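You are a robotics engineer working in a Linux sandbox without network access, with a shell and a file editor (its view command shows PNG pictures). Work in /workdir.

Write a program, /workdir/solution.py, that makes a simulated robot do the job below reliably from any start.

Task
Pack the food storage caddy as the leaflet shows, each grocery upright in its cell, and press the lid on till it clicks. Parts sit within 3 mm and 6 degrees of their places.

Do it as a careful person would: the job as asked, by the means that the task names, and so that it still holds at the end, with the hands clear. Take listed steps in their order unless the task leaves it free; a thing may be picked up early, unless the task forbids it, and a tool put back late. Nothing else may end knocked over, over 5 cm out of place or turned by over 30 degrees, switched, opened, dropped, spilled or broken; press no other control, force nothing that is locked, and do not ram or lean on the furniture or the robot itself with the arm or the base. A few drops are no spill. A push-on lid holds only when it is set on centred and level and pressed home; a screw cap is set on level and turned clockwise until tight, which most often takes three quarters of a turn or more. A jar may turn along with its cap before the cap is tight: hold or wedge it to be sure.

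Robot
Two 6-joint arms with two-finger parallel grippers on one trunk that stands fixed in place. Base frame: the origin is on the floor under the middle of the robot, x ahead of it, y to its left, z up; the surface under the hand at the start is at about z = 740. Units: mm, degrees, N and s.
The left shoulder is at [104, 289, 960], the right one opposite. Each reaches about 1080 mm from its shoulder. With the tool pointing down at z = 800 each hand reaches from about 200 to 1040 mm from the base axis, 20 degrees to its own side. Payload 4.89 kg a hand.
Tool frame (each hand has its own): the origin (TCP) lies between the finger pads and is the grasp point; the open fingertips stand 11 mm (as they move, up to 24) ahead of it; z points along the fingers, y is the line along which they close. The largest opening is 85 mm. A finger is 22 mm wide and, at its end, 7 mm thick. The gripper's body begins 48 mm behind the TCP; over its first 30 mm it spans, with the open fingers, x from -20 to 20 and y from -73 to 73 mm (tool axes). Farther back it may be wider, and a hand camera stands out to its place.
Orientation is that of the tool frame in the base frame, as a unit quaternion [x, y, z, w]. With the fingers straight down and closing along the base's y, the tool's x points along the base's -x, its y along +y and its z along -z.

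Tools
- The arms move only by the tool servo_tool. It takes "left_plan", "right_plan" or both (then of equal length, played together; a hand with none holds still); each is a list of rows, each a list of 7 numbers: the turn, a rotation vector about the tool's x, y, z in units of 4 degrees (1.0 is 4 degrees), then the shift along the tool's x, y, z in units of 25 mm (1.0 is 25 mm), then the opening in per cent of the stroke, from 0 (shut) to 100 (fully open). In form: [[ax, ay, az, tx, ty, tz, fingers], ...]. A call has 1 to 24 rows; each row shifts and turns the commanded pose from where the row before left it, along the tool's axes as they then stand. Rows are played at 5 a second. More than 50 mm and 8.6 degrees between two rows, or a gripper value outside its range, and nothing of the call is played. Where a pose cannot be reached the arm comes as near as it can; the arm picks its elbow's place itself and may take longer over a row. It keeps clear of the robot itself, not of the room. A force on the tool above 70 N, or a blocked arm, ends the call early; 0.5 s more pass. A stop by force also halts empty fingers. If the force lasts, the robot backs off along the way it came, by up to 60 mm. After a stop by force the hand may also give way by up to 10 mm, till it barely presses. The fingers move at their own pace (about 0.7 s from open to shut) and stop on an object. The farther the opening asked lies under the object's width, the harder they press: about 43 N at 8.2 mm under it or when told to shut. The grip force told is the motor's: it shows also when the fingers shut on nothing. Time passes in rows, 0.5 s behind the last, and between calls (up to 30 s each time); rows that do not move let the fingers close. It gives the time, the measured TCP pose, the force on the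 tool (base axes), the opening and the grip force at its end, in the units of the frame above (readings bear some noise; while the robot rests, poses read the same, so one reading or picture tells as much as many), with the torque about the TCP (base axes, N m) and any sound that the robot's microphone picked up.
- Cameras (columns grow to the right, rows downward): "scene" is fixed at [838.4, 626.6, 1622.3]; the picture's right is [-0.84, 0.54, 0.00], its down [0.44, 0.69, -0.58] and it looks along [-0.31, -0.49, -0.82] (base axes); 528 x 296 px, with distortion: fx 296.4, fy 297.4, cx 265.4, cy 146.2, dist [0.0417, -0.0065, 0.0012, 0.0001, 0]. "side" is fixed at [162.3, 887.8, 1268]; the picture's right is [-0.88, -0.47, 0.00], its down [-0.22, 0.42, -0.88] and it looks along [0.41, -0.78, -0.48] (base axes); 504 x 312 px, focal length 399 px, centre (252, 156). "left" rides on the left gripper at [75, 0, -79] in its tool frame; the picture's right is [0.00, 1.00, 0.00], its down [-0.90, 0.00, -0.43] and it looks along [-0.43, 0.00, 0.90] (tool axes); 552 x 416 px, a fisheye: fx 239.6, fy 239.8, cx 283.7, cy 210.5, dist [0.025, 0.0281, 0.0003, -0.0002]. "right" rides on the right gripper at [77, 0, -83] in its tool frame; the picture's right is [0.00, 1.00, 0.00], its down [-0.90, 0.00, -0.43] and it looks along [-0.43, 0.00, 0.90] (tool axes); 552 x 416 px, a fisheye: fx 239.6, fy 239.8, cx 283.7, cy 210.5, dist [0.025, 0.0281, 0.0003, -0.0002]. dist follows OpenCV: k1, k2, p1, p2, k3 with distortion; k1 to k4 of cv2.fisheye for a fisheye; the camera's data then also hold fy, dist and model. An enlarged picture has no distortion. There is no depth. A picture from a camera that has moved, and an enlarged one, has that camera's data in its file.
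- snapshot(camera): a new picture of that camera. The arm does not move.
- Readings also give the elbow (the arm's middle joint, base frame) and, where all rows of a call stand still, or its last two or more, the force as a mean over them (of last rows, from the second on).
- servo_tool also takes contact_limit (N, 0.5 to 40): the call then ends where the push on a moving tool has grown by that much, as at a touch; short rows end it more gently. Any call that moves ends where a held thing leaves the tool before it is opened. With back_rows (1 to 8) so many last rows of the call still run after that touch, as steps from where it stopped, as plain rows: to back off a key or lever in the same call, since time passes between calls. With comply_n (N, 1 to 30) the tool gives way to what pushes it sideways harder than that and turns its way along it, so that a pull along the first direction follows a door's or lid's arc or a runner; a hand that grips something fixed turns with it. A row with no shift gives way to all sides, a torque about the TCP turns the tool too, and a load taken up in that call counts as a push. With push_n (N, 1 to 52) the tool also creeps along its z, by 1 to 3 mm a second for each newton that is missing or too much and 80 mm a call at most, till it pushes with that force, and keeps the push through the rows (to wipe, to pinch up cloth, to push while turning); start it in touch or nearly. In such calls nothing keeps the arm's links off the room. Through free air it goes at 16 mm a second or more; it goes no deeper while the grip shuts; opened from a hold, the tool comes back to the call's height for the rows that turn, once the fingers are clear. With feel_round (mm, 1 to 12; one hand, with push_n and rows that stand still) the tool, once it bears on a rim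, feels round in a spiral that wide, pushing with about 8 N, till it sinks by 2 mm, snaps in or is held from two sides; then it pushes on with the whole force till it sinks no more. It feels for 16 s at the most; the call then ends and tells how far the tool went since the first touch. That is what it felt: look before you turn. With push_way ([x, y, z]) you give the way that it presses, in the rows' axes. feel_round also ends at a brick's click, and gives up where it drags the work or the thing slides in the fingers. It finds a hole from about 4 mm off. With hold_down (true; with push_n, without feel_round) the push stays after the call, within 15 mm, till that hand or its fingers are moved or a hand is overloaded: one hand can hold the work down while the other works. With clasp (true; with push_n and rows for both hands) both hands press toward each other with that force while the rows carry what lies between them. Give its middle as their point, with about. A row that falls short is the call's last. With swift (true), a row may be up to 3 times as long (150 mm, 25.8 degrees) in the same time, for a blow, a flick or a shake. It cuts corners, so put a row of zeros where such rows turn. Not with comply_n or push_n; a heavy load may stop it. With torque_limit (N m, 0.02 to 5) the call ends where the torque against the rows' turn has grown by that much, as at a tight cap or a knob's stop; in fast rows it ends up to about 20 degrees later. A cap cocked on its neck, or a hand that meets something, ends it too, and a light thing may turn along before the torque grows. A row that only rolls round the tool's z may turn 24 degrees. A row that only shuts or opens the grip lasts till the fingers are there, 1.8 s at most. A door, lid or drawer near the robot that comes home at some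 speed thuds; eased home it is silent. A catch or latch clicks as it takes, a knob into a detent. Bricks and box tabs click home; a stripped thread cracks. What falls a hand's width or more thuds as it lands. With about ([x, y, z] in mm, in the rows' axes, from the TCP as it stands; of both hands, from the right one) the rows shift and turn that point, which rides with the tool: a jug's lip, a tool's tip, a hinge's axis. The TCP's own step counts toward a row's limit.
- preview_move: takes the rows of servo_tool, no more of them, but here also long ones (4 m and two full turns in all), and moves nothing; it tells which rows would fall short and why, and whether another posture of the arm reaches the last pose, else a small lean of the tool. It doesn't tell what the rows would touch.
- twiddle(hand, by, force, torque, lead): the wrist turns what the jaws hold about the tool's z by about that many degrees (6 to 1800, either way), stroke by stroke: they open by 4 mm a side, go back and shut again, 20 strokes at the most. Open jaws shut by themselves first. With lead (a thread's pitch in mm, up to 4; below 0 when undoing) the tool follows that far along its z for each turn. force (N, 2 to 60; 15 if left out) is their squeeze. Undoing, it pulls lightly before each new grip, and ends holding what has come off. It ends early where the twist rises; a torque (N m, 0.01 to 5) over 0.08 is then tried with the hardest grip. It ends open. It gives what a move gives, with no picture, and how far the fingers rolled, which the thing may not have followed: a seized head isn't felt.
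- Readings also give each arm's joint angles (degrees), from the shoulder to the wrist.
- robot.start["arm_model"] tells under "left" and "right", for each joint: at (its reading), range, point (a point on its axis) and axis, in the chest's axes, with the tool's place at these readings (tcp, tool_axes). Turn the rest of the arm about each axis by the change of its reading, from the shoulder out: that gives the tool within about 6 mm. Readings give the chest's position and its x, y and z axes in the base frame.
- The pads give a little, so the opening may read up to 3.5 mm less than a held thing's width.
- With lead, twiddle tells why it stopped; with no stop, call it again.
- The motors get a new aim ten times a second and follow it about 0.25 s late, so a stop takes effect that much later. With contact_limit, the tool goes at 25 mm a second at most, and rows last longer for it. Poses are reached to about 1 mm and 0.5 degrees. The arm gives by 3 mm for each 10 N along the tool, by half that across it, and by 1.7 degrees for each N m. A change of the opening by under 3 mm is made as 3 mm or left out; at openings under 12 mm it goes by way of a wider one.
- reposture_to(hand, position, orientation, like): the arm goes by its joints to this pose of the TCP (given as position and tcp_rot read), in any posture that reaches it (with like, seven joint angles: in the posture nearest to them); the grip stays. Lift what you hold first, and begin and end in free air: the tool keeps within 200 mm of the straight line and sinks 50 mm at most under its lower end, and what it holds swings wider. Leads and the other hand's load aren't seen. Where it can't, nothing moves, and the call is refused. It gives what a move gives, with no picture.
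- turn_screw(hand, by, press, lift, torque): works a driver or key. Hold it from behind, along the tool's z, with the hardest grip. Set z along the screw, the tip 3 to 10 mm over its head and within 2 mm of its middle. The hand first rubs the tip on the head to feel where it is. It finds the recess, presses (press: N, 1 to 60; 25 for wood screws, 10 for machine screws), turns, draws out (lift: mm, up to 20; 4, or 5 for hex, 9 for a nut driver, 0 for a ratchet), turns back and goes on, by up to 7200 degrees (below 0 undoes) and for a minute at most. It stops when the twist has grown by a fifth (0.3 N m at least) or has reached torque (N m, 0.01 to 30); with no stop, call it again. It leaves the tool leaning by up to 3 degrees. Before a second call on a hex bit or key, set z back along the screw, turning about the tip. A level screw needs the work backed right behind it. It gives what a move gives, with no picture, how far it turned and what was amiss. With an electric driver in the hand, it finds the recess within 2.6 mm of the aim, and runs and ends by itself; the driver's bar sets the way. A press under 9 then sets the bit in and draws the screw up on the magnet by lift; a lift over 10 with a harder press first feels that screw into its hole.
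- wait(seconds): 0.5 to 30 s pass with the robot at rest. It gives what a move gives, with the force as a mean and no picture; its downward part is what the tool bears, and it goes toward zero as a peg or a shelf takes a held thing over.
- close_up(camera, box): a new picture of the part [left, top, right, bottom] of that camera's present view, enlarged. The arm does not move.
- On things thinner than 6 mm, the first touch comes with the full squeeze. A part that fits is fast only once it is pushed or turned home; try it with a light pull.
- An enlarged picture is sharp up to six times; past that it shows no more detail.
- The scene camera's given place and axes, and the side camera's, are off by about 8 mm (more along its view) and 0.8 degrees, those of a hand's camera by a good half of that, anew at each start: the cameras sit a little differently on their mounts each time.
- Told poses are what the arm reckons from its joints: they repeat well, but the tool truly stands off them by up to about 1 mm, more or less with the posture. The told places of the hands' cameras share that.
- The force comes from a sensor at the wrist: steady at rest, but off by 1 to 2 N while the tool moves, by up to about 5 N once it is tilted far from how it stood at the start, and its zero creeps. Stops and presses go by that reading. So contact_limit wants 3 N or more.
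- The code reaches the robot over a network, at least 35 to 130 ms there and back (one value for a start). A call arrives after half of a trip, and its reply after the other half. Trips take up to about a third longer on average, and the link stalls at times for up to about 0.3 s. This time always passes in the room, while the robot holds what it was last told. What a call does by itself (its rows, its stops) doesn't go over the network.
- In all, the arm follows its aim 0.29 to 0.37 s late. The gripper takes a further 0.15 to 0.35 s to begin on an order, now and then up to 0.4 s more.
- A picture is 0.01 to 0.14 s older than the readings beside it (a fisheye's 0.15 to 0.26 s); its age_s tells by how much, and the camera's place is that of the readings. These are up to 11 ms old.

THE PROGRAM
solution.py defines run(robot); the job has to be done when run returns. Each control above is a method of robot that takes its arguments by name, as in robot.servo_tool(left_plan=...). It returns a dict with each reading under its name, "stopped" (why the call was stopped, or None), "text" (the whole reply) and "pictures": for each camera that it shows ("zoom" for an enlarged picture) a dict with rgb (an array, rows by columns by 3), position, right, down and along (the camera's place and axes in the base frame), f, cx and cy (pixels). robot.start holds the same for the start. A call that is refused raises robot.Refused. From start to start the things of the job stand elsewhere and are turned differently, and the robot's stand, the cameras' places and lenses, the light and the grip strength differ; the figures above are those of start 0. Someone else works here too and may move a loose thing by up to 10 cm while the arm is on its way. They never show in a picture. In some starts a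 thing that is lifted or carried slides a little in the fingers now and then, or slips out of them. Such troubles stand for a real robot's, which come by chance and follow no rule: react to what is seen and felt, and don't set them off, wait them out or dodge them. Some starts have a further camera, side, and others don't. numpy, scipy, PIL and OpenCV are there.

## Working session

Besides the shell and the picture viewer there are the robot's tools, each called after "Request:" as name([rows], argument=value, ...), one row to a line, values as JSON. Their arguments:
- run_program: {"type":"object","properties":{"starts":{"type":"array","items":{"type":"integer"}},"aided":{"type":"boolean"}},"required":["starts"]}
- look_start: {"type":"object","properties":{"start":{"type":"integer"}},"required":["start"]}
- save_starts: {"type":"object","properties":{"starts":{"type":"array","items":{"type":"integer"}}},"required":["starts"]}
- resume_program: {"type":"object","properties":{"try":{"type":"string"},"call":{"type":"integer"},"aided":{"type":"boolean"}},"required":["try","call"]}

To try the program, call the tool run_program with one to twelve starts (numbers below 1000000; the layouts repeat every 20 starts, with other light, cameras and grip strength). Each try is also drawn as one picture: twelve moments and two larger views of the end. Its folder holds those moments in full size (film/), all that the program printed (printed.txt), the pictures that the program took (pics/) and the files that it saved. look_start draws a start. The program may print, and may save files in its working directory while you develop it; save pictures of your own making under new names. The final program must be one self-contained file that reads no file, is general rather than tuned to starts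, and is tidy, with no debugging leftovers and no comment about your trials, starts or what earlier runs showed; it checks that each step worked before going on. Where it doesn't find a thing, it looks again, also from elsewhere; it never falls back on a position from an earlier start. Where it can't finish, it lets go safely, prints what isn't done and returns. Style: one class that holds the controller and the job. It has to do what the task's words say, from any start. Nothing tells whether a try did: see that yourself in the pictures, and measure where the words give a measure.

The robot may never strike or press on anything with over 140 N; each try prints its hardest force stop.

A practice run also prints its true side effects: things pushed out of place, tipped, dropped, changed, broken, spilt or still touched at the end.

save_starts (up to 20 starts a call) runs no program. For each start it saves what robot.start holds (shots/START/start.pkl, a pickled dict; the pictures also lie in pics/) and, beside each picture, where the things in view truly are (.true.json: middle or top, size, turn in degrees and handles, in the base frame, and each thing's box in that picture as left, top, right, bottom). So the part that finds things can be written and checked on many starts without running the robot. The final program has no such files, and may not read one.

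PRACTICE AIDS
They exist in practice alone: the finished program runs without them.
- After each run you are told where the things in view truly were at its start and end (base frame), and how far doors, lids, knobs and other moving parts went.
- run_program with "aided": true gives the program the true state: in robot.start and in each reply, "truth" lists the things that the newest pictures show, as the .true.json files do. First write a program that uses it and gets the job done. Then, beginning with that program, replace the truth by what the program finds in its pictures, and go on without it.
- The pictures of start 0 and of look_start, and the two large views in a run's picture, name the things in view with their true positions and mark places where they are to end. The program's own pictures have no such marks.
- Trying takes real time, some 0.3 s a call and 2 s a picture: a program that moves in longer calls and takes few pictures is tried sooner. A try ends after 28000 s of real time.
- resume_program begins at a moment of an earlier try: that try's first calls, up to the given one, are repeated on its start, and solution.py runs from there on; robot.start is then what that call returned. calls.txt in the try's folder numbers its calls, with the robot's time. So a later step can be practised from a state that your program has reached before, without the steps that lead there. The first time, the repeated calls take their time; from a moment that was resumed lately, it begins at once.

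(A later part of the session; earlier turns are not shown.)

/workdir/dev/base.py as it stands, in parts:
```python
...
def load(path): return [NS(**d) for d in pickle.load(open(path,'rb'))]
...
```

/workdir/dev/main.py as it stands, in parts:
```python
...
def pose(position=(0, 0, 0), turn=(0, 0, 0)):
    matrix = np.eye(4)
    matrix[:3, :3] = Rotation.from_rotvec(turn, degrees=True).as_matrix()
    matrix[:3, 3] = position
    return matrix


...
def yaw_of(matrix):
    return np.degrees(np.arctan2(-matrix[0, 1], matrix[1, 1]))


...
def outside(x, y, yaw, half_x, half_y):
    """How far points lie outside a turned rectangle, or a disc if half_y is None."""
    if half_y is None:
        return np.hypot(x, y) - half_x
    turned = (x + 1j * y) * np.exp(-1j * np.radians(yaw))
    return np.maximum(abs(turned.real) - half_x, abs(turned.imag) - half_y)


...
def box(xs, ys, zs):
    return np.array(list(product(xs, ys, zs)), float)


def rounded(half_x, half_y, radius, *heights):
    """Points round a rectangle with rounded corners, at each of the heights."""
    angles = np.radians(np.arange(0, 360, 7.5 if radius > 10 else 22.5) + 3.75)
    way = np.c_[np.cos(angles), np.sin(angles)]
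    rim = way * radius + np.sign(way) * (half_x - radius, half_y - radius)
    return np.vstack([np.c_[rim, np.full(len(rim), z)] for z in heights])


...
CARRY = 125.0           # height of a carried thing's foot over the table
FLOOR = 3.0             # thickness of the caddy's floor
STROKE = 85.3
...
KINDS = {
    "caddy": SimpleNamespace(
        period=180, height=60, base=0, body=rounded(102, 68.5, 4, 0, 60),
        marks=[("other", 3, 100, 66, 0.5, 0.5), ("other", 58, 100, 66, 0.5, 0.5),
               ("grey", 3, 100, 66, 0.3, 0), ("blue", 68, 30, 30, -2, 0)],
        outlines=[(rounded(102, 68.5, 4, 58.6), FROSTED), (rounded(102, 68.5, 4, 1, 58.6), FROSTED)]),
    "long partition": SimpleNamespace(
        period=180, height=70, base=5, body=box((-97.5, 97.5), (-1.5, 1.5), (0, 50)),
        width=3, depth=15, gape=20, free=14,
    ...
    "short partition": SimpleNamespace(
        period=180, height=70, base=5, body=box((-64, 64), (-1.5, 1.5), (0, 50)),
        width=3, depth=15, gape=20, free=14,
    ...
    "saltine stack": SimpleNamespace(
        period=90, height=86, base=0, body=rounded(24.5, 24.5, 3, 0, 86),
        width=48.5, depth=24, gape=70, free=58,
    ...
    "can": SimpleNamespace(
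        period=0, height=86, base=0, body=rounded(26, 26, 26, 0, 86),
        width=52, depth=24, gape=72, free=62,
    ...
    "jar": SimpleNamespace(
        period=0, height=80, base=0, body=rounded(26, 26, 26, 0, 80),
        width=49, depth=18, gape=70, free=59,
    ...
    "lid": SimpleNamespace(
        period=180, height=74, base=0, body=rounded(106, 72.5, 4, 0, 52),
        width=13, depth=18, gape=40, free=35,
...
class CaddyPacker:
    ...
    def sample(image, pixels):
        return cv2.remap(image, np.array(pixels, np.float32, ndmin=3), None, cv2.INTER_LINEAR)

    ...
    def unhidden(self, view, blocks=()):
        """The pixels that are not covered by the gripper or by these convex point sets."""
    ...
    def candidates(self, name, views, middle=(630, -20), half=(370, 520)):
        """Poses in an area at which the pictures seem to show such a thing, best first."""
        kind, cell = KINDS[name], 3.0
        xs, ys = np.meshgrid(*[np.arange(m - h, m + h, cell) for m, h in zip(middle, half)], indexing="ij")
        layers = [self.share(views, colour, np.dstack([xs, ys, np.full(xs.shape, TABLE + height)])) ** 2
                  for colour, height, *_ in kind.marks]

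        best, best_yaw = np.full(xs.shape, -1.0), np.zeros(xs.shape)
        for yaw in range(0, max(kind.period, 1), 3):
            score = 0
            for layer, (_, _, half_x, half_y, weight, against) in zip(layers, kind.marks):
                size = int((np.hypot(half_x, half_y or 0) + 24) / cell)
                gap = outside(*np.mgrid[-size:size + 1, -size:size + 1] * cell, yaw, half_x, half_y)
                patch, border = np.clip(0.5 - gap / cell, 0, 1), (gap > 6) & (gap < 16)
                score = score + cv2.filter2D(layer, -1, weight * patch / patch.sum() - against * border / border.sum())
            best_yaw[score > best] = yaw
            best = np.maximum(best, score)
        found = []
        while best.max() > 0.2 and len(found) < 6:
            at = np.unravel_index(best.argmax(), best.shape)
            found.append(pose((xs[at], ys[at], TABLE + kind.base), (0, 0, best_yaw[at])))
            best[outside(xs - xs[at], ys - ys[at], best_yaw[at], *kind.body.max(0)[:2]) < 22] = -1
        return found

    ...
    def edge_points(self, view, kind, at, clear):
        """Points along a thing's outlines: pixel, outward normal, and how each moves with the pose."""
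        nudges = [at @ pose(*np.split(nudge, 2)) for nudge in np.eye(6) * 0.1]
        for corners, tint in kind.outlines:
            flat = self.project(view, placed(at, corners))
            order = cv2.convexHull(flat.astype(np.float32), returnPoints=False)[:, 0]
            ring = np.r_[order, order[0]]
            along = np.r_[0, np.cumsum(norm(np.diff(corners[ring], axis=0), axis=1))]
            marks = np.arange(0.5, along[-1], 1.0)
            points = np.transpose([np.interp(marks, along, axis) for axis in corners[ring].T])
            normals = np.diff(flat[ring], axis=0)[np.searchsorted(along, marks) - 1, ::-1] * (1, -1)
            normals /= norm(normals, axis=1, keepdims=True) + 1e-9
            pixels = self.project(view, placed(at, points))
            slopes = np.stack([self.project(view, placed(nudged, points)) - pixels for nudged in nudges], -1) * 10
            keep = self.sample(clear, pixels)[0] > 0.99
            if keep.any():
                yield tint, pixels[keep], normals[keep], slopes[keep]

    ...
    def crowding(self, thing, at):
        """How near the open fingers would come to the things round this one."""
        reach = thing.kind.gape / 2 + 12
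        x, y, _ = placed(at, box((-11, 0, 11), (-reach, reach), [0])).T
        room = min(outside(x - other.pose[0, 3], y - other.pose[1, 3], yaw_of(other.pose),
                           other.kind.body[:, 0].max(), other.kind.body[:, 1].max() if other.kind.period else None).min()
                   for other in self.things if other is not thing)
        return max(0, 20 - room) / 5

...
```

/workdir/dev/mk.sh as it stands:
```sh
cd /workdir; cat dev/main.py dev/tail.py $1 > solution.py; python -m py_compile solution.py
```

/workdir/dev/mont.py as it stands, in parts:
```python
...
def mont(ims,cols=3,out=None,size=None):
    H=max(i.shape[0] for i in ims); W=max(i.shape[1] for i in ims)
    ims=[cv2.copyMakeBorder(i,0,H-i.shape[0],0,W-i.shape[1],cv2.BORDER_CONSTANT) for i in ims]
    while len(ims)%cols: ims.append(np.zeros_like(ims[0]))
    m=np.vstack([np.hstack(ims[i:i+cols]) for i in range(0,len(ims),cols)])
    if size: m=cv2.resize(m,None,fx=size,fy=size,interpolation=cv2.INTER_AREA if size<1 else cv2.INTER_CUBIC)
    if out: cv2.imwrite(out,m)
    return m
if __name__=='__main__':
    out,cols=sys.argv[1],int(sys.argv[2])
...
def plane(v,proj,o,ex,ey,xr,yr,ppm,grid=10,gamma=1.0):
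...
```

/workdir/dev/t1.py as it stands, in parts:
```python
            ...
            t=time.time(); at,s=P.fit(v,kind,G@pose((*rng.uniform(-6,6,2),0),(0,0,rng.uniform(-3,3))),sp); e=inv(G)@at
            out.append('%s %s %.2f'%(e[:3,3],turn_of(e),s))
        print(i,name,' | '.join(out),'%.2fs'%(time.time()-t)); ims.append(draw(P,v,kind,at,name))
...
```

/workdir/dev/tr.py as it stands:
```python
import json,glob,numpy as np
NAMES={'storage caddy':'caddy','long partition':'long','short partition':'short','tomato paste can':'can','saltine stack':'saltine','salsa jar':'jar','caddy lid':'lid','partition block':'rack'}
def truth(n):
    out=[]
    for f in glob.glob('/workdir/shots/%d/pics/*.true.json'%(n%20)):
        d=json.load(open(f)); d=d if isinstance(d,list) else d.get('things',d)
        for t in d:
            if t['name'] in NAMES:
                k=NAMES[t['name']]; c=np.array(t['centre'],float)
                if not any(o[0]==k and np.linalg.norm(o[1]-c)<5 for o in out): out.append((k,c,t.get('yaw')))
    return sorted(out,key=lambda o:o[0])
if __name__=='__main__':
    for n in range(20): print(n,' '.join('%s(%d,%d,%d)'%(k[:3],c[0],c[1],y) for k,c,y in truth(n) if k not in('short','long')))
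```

```bash
cd /workdir; grep -v ' mv ' runs/008_start0/log.txt | cut -c1-230 | head -130
```

```text
[50]  plan long partition [740. 360.] -> [512. 129.] cost 3.99 left take 81 put 90 lean 0
[53]  FIT 0 long partition  sup 0.94 d [ 5.7  1.4 -0.1] [ 2.5  0.  -1.1] at [739.5 365.8 744.9] true-est(tool) [-0.4  0.1 -0.2] yaw 0.1 tilt 3
[55]  FIT 1 long partition  sup 0.91 d [ 0.5  0.7 -0.1] [2.7 0.  0. ] at [738.9 366.5 744.7] true-est(tool) [ 0.1 -0.5 -0.3] yaw 0.0 tilt 3
[70]  FIT 2 long partition HELD sup 0.96 d [-0.1  0.3 -0.1] [-0.1  0.  -0.1] at [511.7 128.7 865.6] true-est(tool) [ 0.6 -0.2 -0.4] yaw 0.2 tilt 0
[71]  FIT 3 caddy  sup 1.00 d [ 3.  -2.1 -0.9] [-0.   0.   0.4] at [509.9 126.  739.1] true-est(tool) [-0.1 -0.1 -0.9] yaw -0.4 tilt 0
[73]  FIT 4 long partition HELD sup 0.96 d [-0.   0.1  0. ] [-0.  -0.1  0.1] at [510.3 125.9 806.8] true-est(tool) [-0.2 -0.7 -0.2] yaw -0.4 tilt 0
[74]  FIT 5 caddy  sup 1.00 d [-0.  0.  0.] [ 0.  0. -0.] at [510.  126.  739.1] true-est(tool) [-0.  -0.  -0.9] yaw -0.4 tilt 0
[79]    TEXT stopped in row 6 (left hand): the force on the tool changed by as much as was asked; the commanded pose now lies on the row's line, as far along as the tool got
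[79] short 0.7228365149478577
[83]  FIT 6 caddy  sup 1.00 d [-0.3 -0.2  0.3] [0.  0.  0.1] at [509.7 126.3 739.4] true-est(tool) [ 0.3 -0.3 -0.6] yaw -0.5 tilt 0
[84]  FIT 7 long partition  sup 0.95 d [ 0.4  0.1 -0.2] [0. 0. 0.] at [509.5 126.2 743.5] true-est(tool) [ 0.2 -0.5 -0.5] yaw -0.4 tilt 0
[84] RESULT long partition [-0.06  0.19  1.1 ] [ 0.02  0.04 -0.06]
[84]  plan short partition [707. 363.] -> [509.45 159.78] cost 2.21 left take 78 put 0 lean 0
[84]  plan short partition [671. 366.] -> [509.45 159.78] cost 2.30 left take 81 put 0 lean 0
[87]  FIT 8 short partition  sup 0.93 d [7.9 4.1 0. ] [2.6 0.  2. ] at [704.7 371.5 745. ] true-est(tool) [-0.9 -0.6 -0. ] yaw 0.0 tilt 3
[89]  FIT 9 short partition  sup 0.92 d [ 0.5 -0.1 -0.2] [2.7 0.  0. ] at [704.8 372.  744.8] true-est(tool) [-0.4 -0.5 -0.3] yaw 0.0 tilt 3
[104]  FIT 10 short partition HELD sup 0.97 d [-1.9  0.3 -0.2] [-0.1 -1.8 -0.1] at [507.9 160.  864.6] true-est(tool) [-3.1 -0.1 -0.5] yaw -0.3 tilt 1
[105]  FIT 11 caddy  sup 0.92 d [ 0.5  1.1 -0.5] [-0. -0. -0.] at [510.8 125.8 738.9] true-est(tool) [ 0.8  0.2 -1.1] yaw -0.4 tilt 0
[107]  FIT 12 short partition HELD sup 0.96 d [-0.1  0.  -0.2] [-0.  -0.2  0. ] at [511.2 159.9 805.7] true-est(tool) [-2.9  0.2 -0.4] yaw -0.4 tilt 2
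[108]  FIT 13 caddy  sup 0.96 d [0.1 0.1 0.5] [0.  0.  0.1] at [510.9 125.7 739.4] true-est(tool) [ 0.9  0.3 -0.6] yaw -0.5 tilt 0
[114]    TEXT stopped in row 4 (left hand): the force on the tool changed by as much as was asked; the commanded pose now lies on the row's line, as far along as the tool got
[114] short 2.90594064238428
[118]  FIT 14 caddy  sup 0.83 d [-0.5  4.   0.1] [ 0.  -0.  -0.3] at [514.9 126.3 739.4] true-est(tool) [ 0.9 -0.3 -0.5] yaw -0.2 tilt 0
[119]  FIT 15 short partition  sup 0.93 d [ 2.6  0.2 -0. ] [ 0.3  0.  -0.2] at [514.8 159.7 745.9] true-est(tool) [-0.2 -0.5  1.9] yaw -0.1 tilt 0
[119] RESULT short partition [ 0.06 -0.12  3.45] [ 0.29  0.02 -0.14]
[119]  plan short partition [671. 366.] -> [515.03  92.8 ] cost 0.66 left take 81 put 0 lean 0
[122]  FIT 16 short partition  sup 0.82 d [4.1 2.8 0. ] [ 2.6  0.  -1. ] at [668.9 370.5 745. ] true-est(tool) [-7.9 -0.4 -0. ] yaw 0.0 tilt 3
[124]  FIT 17 short partition  sup 0.90 d [6.8 0.2 0. ] [2.8 0.  0. ] at [669.8 377.2 745.1] true-est(tool) [-1.1 -0.3  0. ] yaw 0.0 tilt 3
[136]  FIT 18 short partition HELD sup 0.97 d [-1.7  0.3 -0.2] [-0.1 -1.6 -0.1] at [512.8  93.3 864.1] true-est(tool) [-3.7 -0.4 -1. ] yaw -0.1 tilt 1
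[137]  FIT 19 caddy  sup 0.85 d [-0.1 -0.  -0.4] [-0.  0. -0.] at [514.9 126.4 739. ] true-est(tool) [ 0.9 -0.4 -1. ] yaw -0.2 tilt 0
[139]  FIT 20 short partition HELD sup 0.97 d [-0.1  0.  -0. ] [-0.  -0.1  0.1] at [514.8  93.8 805. ] true-est(tool) [-3.1 -0.8 -1.1] yaw -0.2 tilt 2
[140]  FIT 21 caddy  sup 0.93 d [0.1 0.  0.3] [ 0.  0. -0.] at [514.9 126.3 739.3] true-est(tool) [ 0.9 -0.3 -0.6] yaw -0.2 tilt 0
[146]    TEXT stopped in row 3 (left hand): the force on the tool changed by as much as was asked; the commanded pose now lies on the row's line, as far along as the tool got
[146] short 2.174211825220141
[150]  FIT 22 caddy  sup 0.87 d [-0.7  3.   0.2] [-0.   0.   0.5] at [517.9 127.1 739.6] true-est(tool) [ 0.9 -0.1 -0.4] yaw 0.3 tilt 0
[151]  FIT 23 short partition  sup 0.93 d [ 2.6  0.2 -0.1] [-0.1  0.   0.3] at [517.7  93.7 745.1] true-est(tool) [-0.3 -0.8  1.1] yaw -0.5 tilt 0
[151] RESULT short partition [-0.55  0.09  2.54] [-0.16  0.   -0.16]
[151]  plan saltine stack [ 539. -114.] -> [484.37 126.7 ] cost 0.06 left take 24 put 1 lean 0
[151]  plan saltine stack [638.  66.] -> [484.37 126.7 ] cost 0.02 left take 15 put 1 lean 0
[154]  FIT 24 saltine stack  sup 0.99 d [ 0.5 -1.6 -0.2] [0.  0.  0.3] at [638.9  64.6 739.8] true-est(tool) [ 0.1 -0.6 -0.2] yaw -0.3 tilt 0
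[156]  FIT 25 saltine stack  sup 1.00 d [-0.1  0.1 -0.1] [ 0.  -0.  -0.1] at [638.8  64.6 739.7] true-est(tool) [-0.  -0.6 -0.3] yaw -0.3 tilt 0
[171]  FIT 26 saltine stack HELD sup 1.00 d [ 0.2  0.2 -0.4] [-0.   0.2 -0. ] at [483.8 126.6 864.2] true-est(tool) [ 0.1 -0.4 -0.8] yaw -0.4 tilt 1
[172]  FIT 27 caddy  sup 0.93 d [ 0.2 -0.3 -0.4] [-0.  -0.  -0.1] at [517.5 126.9 739.2] true-est(tool) [ 0.6  0.1 -0.8] yaw 0.4 tilt 0
[174]  FIT 28 saltine stack HELD sup 1.00 d [ 0.1  0.1 -0. ] [-0. -0. -0.] at [483.7 126.8 836.7] true-est(tool) [ 0.8  0.3 -1.3] yaw -0.5 tilt 0
[175]  FIT 29 caddy  sup 0.96 d [-0.1  0.1 -0. ] [-0. -0.  0.] at [517.7 127.  739.1] true-est(tool) [ 0.7  0.  -0.8] yaw 0.4 tilt 0
[181]    TEXT stopped in row 5 (left hand): the force on the tool changed by as much as was asked; the commanded pose now lies on the row's line, as far along as the tool got
[181] short 0.3534121214379411
[185]  FIT 30 caddy  sup 0.99 d [-0.1  0.1  0.5] [-0.  0. -0.] at [517.8 127.1 739.6] true-est(tool) [ 0.8 -0.1 -0.4] yaw 0.4 tilt 0
[186]  FIT 31 saltine stack  sup 1.00 d [-0.1  0.2  0.4] [ 0.  -0.   0.1] at [483.8 126.8 743.8] true-est(tool) [-0.2 -0.8 -0.2] yaw -0.5 tilt 0
[186] RESULT saltine stack [-0.47  0.04  1.09] [-0.01 -0.04 -0.07]
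[186]  plan saltine stack [ 539. -114.] -> [551.26 127.42] cost 0.06 left take 24 put 1 lean 0
[189]  FIT 32 saltine stack  sup 0.99 d [-0.6  2.  -0.2] [ 0.   0.  -2.7] at [ 537.6 -112.4  739.8] true-est(tool) [-0.1 -0.7 -0.2] yaw -0.3 tilt 0
[191]  FIT 33 saltine stack  sup 0.99 d [ 0.1  0.2 -0.3] [ 0.  -0.  -0.1] at [ 537.6 -112.2  739.5] true-est(tool) [-0.1 -0.9 -0.5] yaw -0.2 tilt 0
[206]  FIT 34 saltine stack HELD sup 0.99 d [-0.7  0.3 -6.3] [-0.1  0.7  0. ] at [550.9 128.3 858.1] true-est(tool) [-0.7 -0.4  0.1] yaw 0.3 tilt 0
[207]  FIT 35 caddy  sup 1.00 d [ 0.2 -0.5 -0.2] [-0.   0.   0.1] at [517.3 126.9 739.4] true-est(tool) [ 0.3  0.1 -0.6] yaw 0.4 tilt 0
[209]  FIT 36 saltine stack HELD sup 1.00 d [ 0.3  0.1 -0.2] [-0.  -0.1 -0.1] at [551.1 128.3 835.8] true-est(tool) [-0.  -0.2 -0.2] yaw 0.3 tilt 1
[210]  FIT 37 caddy  sup 0.99 d [-0.1  0.1 -0.3] [-0.  0.  0.] at [517.4 127.  739.1] true-est(tool) [ 0.4  0.  -0.9] yaw 0.4 tilt 0
[216]    TEXT stopped in row 5 (left hand): the force on the tool changed by as much as was asked; the commanded pose now lies on the row's line, as far along as the tool got
[216] short 1.2167439315082902
[220]  FIT 38 caddy  sup 0.90 d [0.2 0.1 0.5] [-0.  0.  0.] at [517.5 126.8 739.6] true-est(tool) [ 0.5  0.2 -0.4] yaw 0.4 tilt 0
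[221]  FIT 39 saltine stack  sup 0.98 d [ 0.3 -0.1 -0.1] [0.  0.  0.3] at [551.9 127.1 744.1] true-est(tool) [-0.1 -0.1  0.1] yaw -0.0 tilt 0
[221] RESULT saltine stack [ 0.9  -0.1   1.47] [-0.02 -0.02  0.37]
[221]  plan can [ 377. -102.] -> [483.2  193.43] cost 0.20 left take -0 put -44 lean 0
[221]  plan can [707. 162.] -> [483.2  193.43] cost 0.20 left take -0 put -44 lean 0
[224]  FIT 40 can  sup 0.99 d [-3.3  0.5  0.5] [ 0.  -0.  -0.1] at [ 373.7 -101.5  740.5] true-est(tool) [-0.3 -0.5  0.5] yaw 0.0 tilt 0
[226]  FIT 41 can  sup 0.99 d [-0.2  0.1 -0.1] [ 0.  -0.   0.3] at [ 373.5 -101.4  740.4] true-est(tool) [-0.5 -0.6  0.4] yaw -0.0 tilt 0
[241]  FIT 42 can HELD sup 0.98 d [0.7 0.2 0.1] [-0.1  0.8  0. ] at [483.5 193.3 864.5] true-est(tool) [ 0.7 -0.6 -0.5] yaw 0.0 tilt 0
[242]  FIT 43 caddy  sup 0.77 d [ 0.3  0.5 -0.2] [ 0. -0.  0.] at [517.9 126.5 739.4] true-est(tool) [ 1.  -0.3 -0.6] yaw 0.4 tilt 0
[244]  FIT 44 can HELD sup 0.98 d [-0.1  0.   0.1] [-0.  -0.1 -0. ] at [483.1 193.  836.9] true-est(tool) [ 0.  -0.2 -0.1] yaw 0.0 tilt 1
[245]  FIT 45 caddy  sup 0.80 d [ 0.2  0.  -0.6] [ 0.  0. -0.] at [518.  126.3 738.8] true-est(tool) [ 1.2 -0.2 -1.2] yaw 0.4 tilt 0
[249]    TEXT stopped in row 5 (left hand): the force on the tool changed by as much as was asked; the commanded pose now lies on the row's line, as far along as the tool got
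[249] short 1.3674607749268262
[253]  FIT 46 caddy  sup 0.83 d [-0.2 -0.1  0.6] [-0.  0.  0.] at [517.9 126.5 739.4] true-est(tool) [ 1.  -0.3 -0.6] yaw 0.3 tilt 0
[254]  FIT 47 can  sup 0.87 d [-0.5  0.2  0.3] [ 0.  -0.   0.2] at [483.1 193.9 744.6] true-est(tool) [ 0.1 -0.   0.6] yaw 0.0 tilt 0
[254] RESULT can [-0.96  0.22  2.2 ] [-0.01 -0.04  0.28]
[254]  plan can [707. 162.] -> [550.62 193.87] cost 0.21 left take -0 put 46 lean 0
[257]  FIT 48 can  sup 1.00 d [ 1.2 -0.   0.6] [-0.   0.   0.2] at [708.2 162.  740.6] true-est(tool) [0.2 0.  0.6] yaw 0.0 tilt 0
[259]  FIT 49 can  sup 0.94 d [0.2 0.1 0.2] [-0.  -0.   0.5] at [708.3 162.  740.9] true-est(tool) [ 0.3 -0.   0.9] yaw 0.0 tilt 0
[274]  FIT 50 can HELD sup 0.93 d [-0.3  0.4 -0.5] [-0.   0.2  0. ] at [549.6 193.9 863.3] true-est(tool) [-0.1 -0.1 -0.7] yaw 0.0 tilt 0
[275]  FIT 51 caddy  sup 1.00 d [-0.6 -0.8 -0.6] [-0.   0.  -0.1] at [517.1 127.1 738.7] true-est(tool) [ 0.1  0.1 -1.3] yaw 0.4 tilt 0
[277]  FIT 52 can HELD sup 0.96 d [-1.1  0.   3.2] [0.1 1.6 0. ] at [548.8 194.1 839.3] true-est(tool) [ 0.3 -0.8  3.3] yaw 0.0 tilt 1
[278]  FIT 53 caddy  sup 1.00 d [0.2 0.  0.4] [-0.  0. -0.] at [517.2 126.9 739.1] true-est(tool) [ 0.   0.2 -0.9] yaw 0.4 tilt 0
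[283]    TEXT stopped in row 23 (left hand): the force on the tool changed by as much as was asked; the commanded pose now lies on the row's line, as far along as the tool got
[283] short 4.9748001891406375
[283] Traceback (most recent call last):
  File "solution.py", line 788, in run
    try: d.do_job()
         ~~~~~~~~^^
  File "solution.py", line 737, in do_job
    self.pack(name, pose(foot, (0, 0, yaw)))
    ~~~~~~~~~^^^^^^^^^^^^^^^^^^^^^^^^^^^^^^^
  File "solution.py", line 732, in pack
    self.put(seat @ plan.turn)
    ~~~~~~~~^^^^^^^^^^^^^^^^^^
  File "solution.py", line 709, in put
    raise RuntimeError(f"the {thing.name} does not go down")
RuntimeError: the can does not go down
```

```bash
cd /workdir; cat > dev/sh.py <<'EOF'
import sys; sys.path.insert(0,'/workdir/dev')
from main import *
import pickle
from mont import mont
np.set_printoptions(suppress=True,precision=2,linewidth=200)
_S=pickle.load(open('/workdir/shots/0/start.pkl','rb'))
def loadrun(run):
    D=pickle.load(open('/workdir/runs/%s/fits.pkl'%run,'rb')); P=CaddyPacker(SimpleNamespace(start=_S))
    P.mount,P.bracket,P.table_colour=D['mount'],D['bracket'],D['table']
    for f in D['fits']: f['view']=SimpleNamespace(held=None,**f['view'])
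    P.views=[SimpleNamespace(held=None,**v) for v in D['views']]
    return P,D['fits']
def draw(P,v,kind,at,txt='',blocks=(),zoom=1):
    im=np.ascontiguousarray(v.rgb[...,::-1]); cl=P.unhidden(v,blocks); im[cl<.5]=(im[cl<.5]*.8+[0,0,25]).astype(np.uint8)
    im=cv2.resize(im,None,fx=zoom,fy=zoom,interpolation=cv2.INTER_CUBIC)
    for t,px,n,s in P.edge_points(v,kind,at,cl):
        for q in px[::2]: cv2.circle(im,tuple(int(x) for x in ((q+.5)*zoom-.5)*16),14,(0,255,255),-1,cv2.LINE_AA,4)
    cv2.putText(im,txt,(4,16),0,0.55,(255,0,255),2); return im
if __name__=='__main__':
    ims=[]
    for a in sys.argv[1:]:
        if 'start' in a: P,F=loadrun(a); continue
        f=F[int(a)]; ims.append(draw(P,f['view'],KINDS.get(f['name']),f['at'],'%s %s %.2f'%(a,f['name'],f['sup']),f['blocks']))
    mont(ims,min(3,len(ims)) if len(ims)!=4 else 2,'/workdir/v/a.png')
EOF
python dev/sh.py 008_start0 2 10 16 34 50 52
```

```text
(no output)
```

View /workdir/v/a.png

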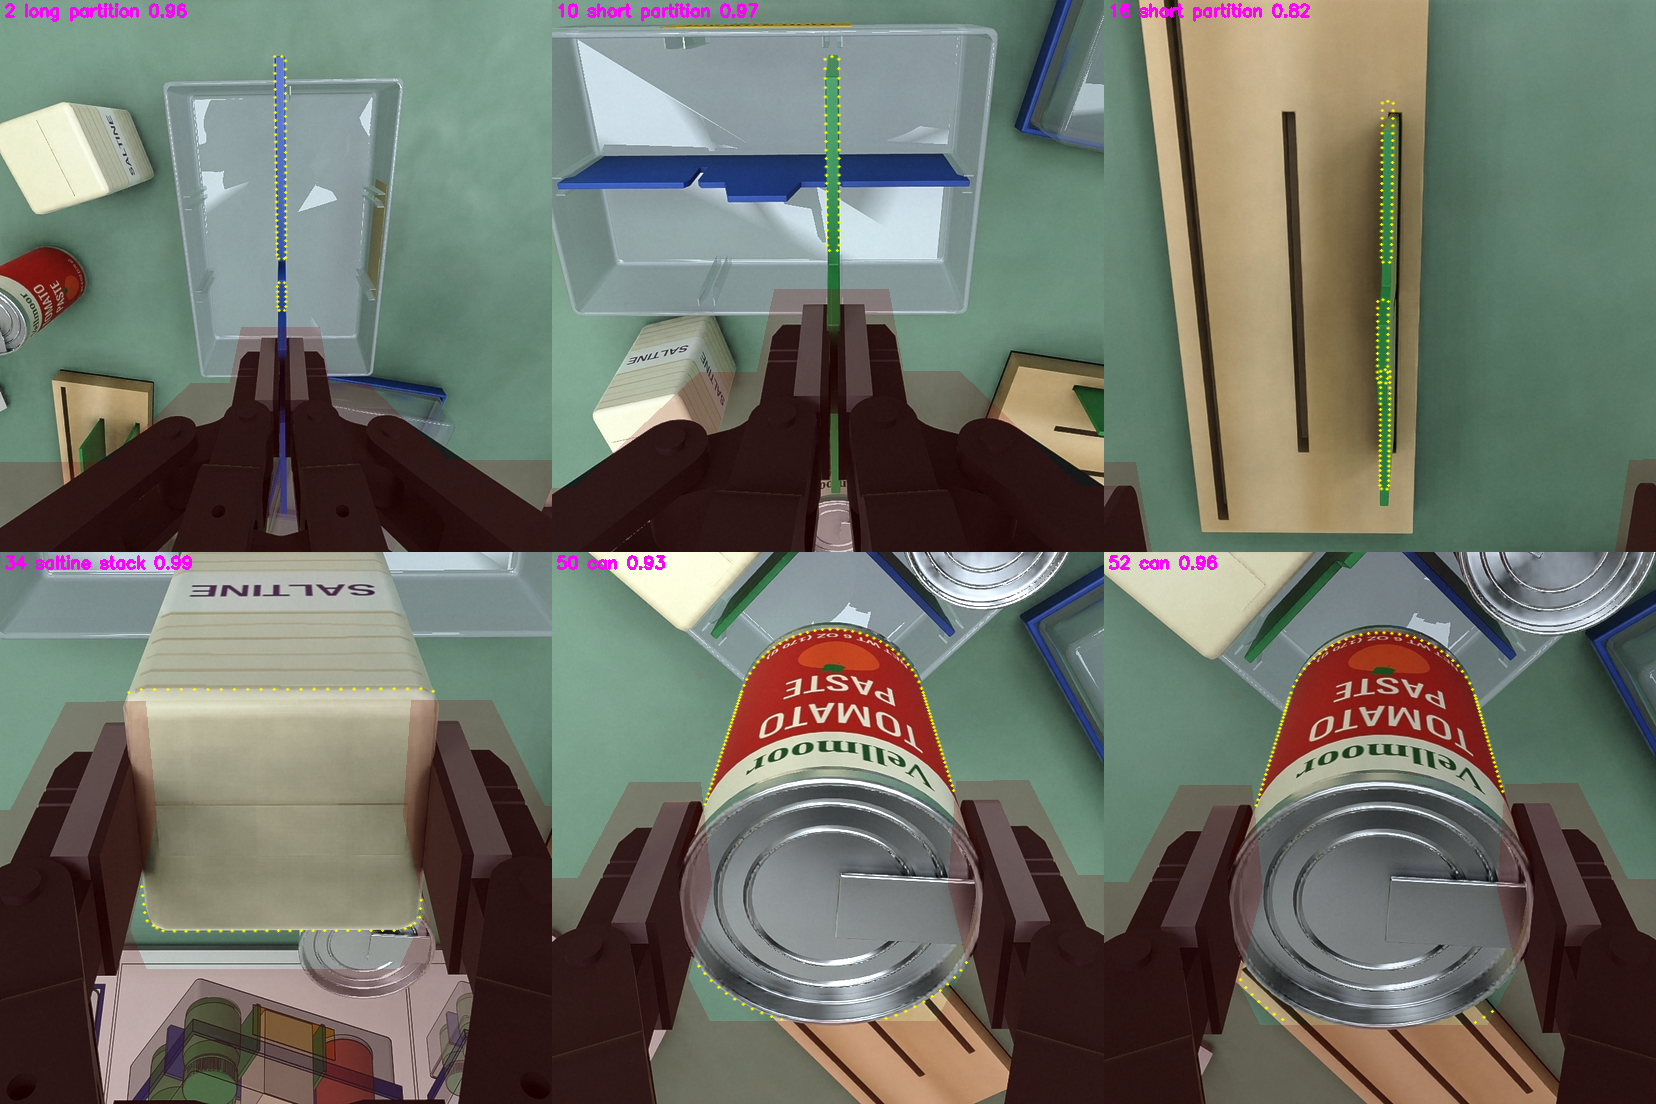

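```bash
cd /workdir; python - <<'EOF'
s=open('dev/main.py').read()
s=s.replace('''            keep = self.sample(clear, pixels)[0] > 0.99
''','''            sight = eye - points
            x, y, z = (points + 10 * sight / norm(sight, axis=1, keepdims=True)).T
            behind = (outside(x, y, 0, *kind.footprint) < -0.6) & (z < kind.body[:, 2].max() - 0.5)
            keep = (self.sample(clear, pixels)[0] > 0.99) & ~behind
''')
s=s.replace('''        nudges = [at @ pose(*np.split(nudge, 2)) for nudge in np.eye(6) * 0.1]
''','''        nudges = [at @ pose(*np.split(nudge, 2)) for nudge in np.eye(6) * 0.1]
        eye = (inv(at) @ self.eye(view))[:3, 3]
''')
s=s.replace('body=rounded(102, 68.5, 4, 0, 60),','body=rounded(102, 68.5, 4, 0, 60), footprint=(102, 68.5),')
s=s.replace('body=box((-97.5, 97.5), (-1.5, 1.5), (0, 50)),','body=box((-97.5, 97.5), (-1.5, 1.5), (0, 50)), footprint=(97.5, 1.5),')
s=s.replace('body=box((-64, 64), (-1.5, 1.5), (0, 50)),','body=box((-64, 64), (-1.5, 1.5), (0, 50)), footprint=(64, 1.5),')
s=s.replace('body=rounded(24.5, 24.5, 3, 0, 86),','body=rounded(24.5, 24.5, 3, 0, 86), footprint=(24.3, 24.3),')
s=s.replace('body=rounded(26, 26, 26, 0, 86),','body=rounded(26, 26, 26, 0, 86), footprint=(26.2, None),')
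s=s.replace('body=rounded(26, 26, 26, 0, 80),','body=rounded(26, 26, 26, 0, 80), footprint=(26, None),')
s=s.replace('body=rounded(106, 72.5, 4, 0, 52),','body=rounded(106, 72.5, 4, 0, 52), footprint=(106, 72.5),')
s=s.replace('''outside(x - other.pose[0, 3], y - other.pose[1, 3], yaw_of(other.pose),
                           other.kind.body[:, 0].max(), other.kind.body[:, 1].max() if other.kind.period else None).min()''','''outside(x - other.pose[0, 3], y - other.pose[1, 3], yaw_of(other.pose), *other.kind.footprint).min()''')
s=s.replace('*kind.body.max(0)[:2]) < 22]','*kind.footprint) < 22]')
s=s.replace('FLOOR = 3.0 ','FLOOR = 4.0 ')
open('dev/main.py','w').write(s)
EOF
cat > dev/t4.py <<'EOF'
from t1 import *
from mont import plane
W=base.load('runs/005_start0/views.pkl'); ims=[]
for v,c in zip(W[12:],[(671.4,-156,740),(538,-113,740),(374,-102,740)]):
    c=np.array(c,float); e=v.p-c; e[2]=0; e/=norm(e); ex=np.cross([0,0,1],e)
    ims.append(plane(v,base.proj,c+e*(26 if len(ims)!=1 else 24.3),ex,[0,0,1],(-40,40),(-5,95),7,10))
    print(v.p-c)
mont(ims,3,'v/a.png')
EOF
python dev/t4.py
```

```text
[-160.06 -159.7   177.87]
[-210.94  -81.67  177.89]
[ -39.1  -223.19  177.34]
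```

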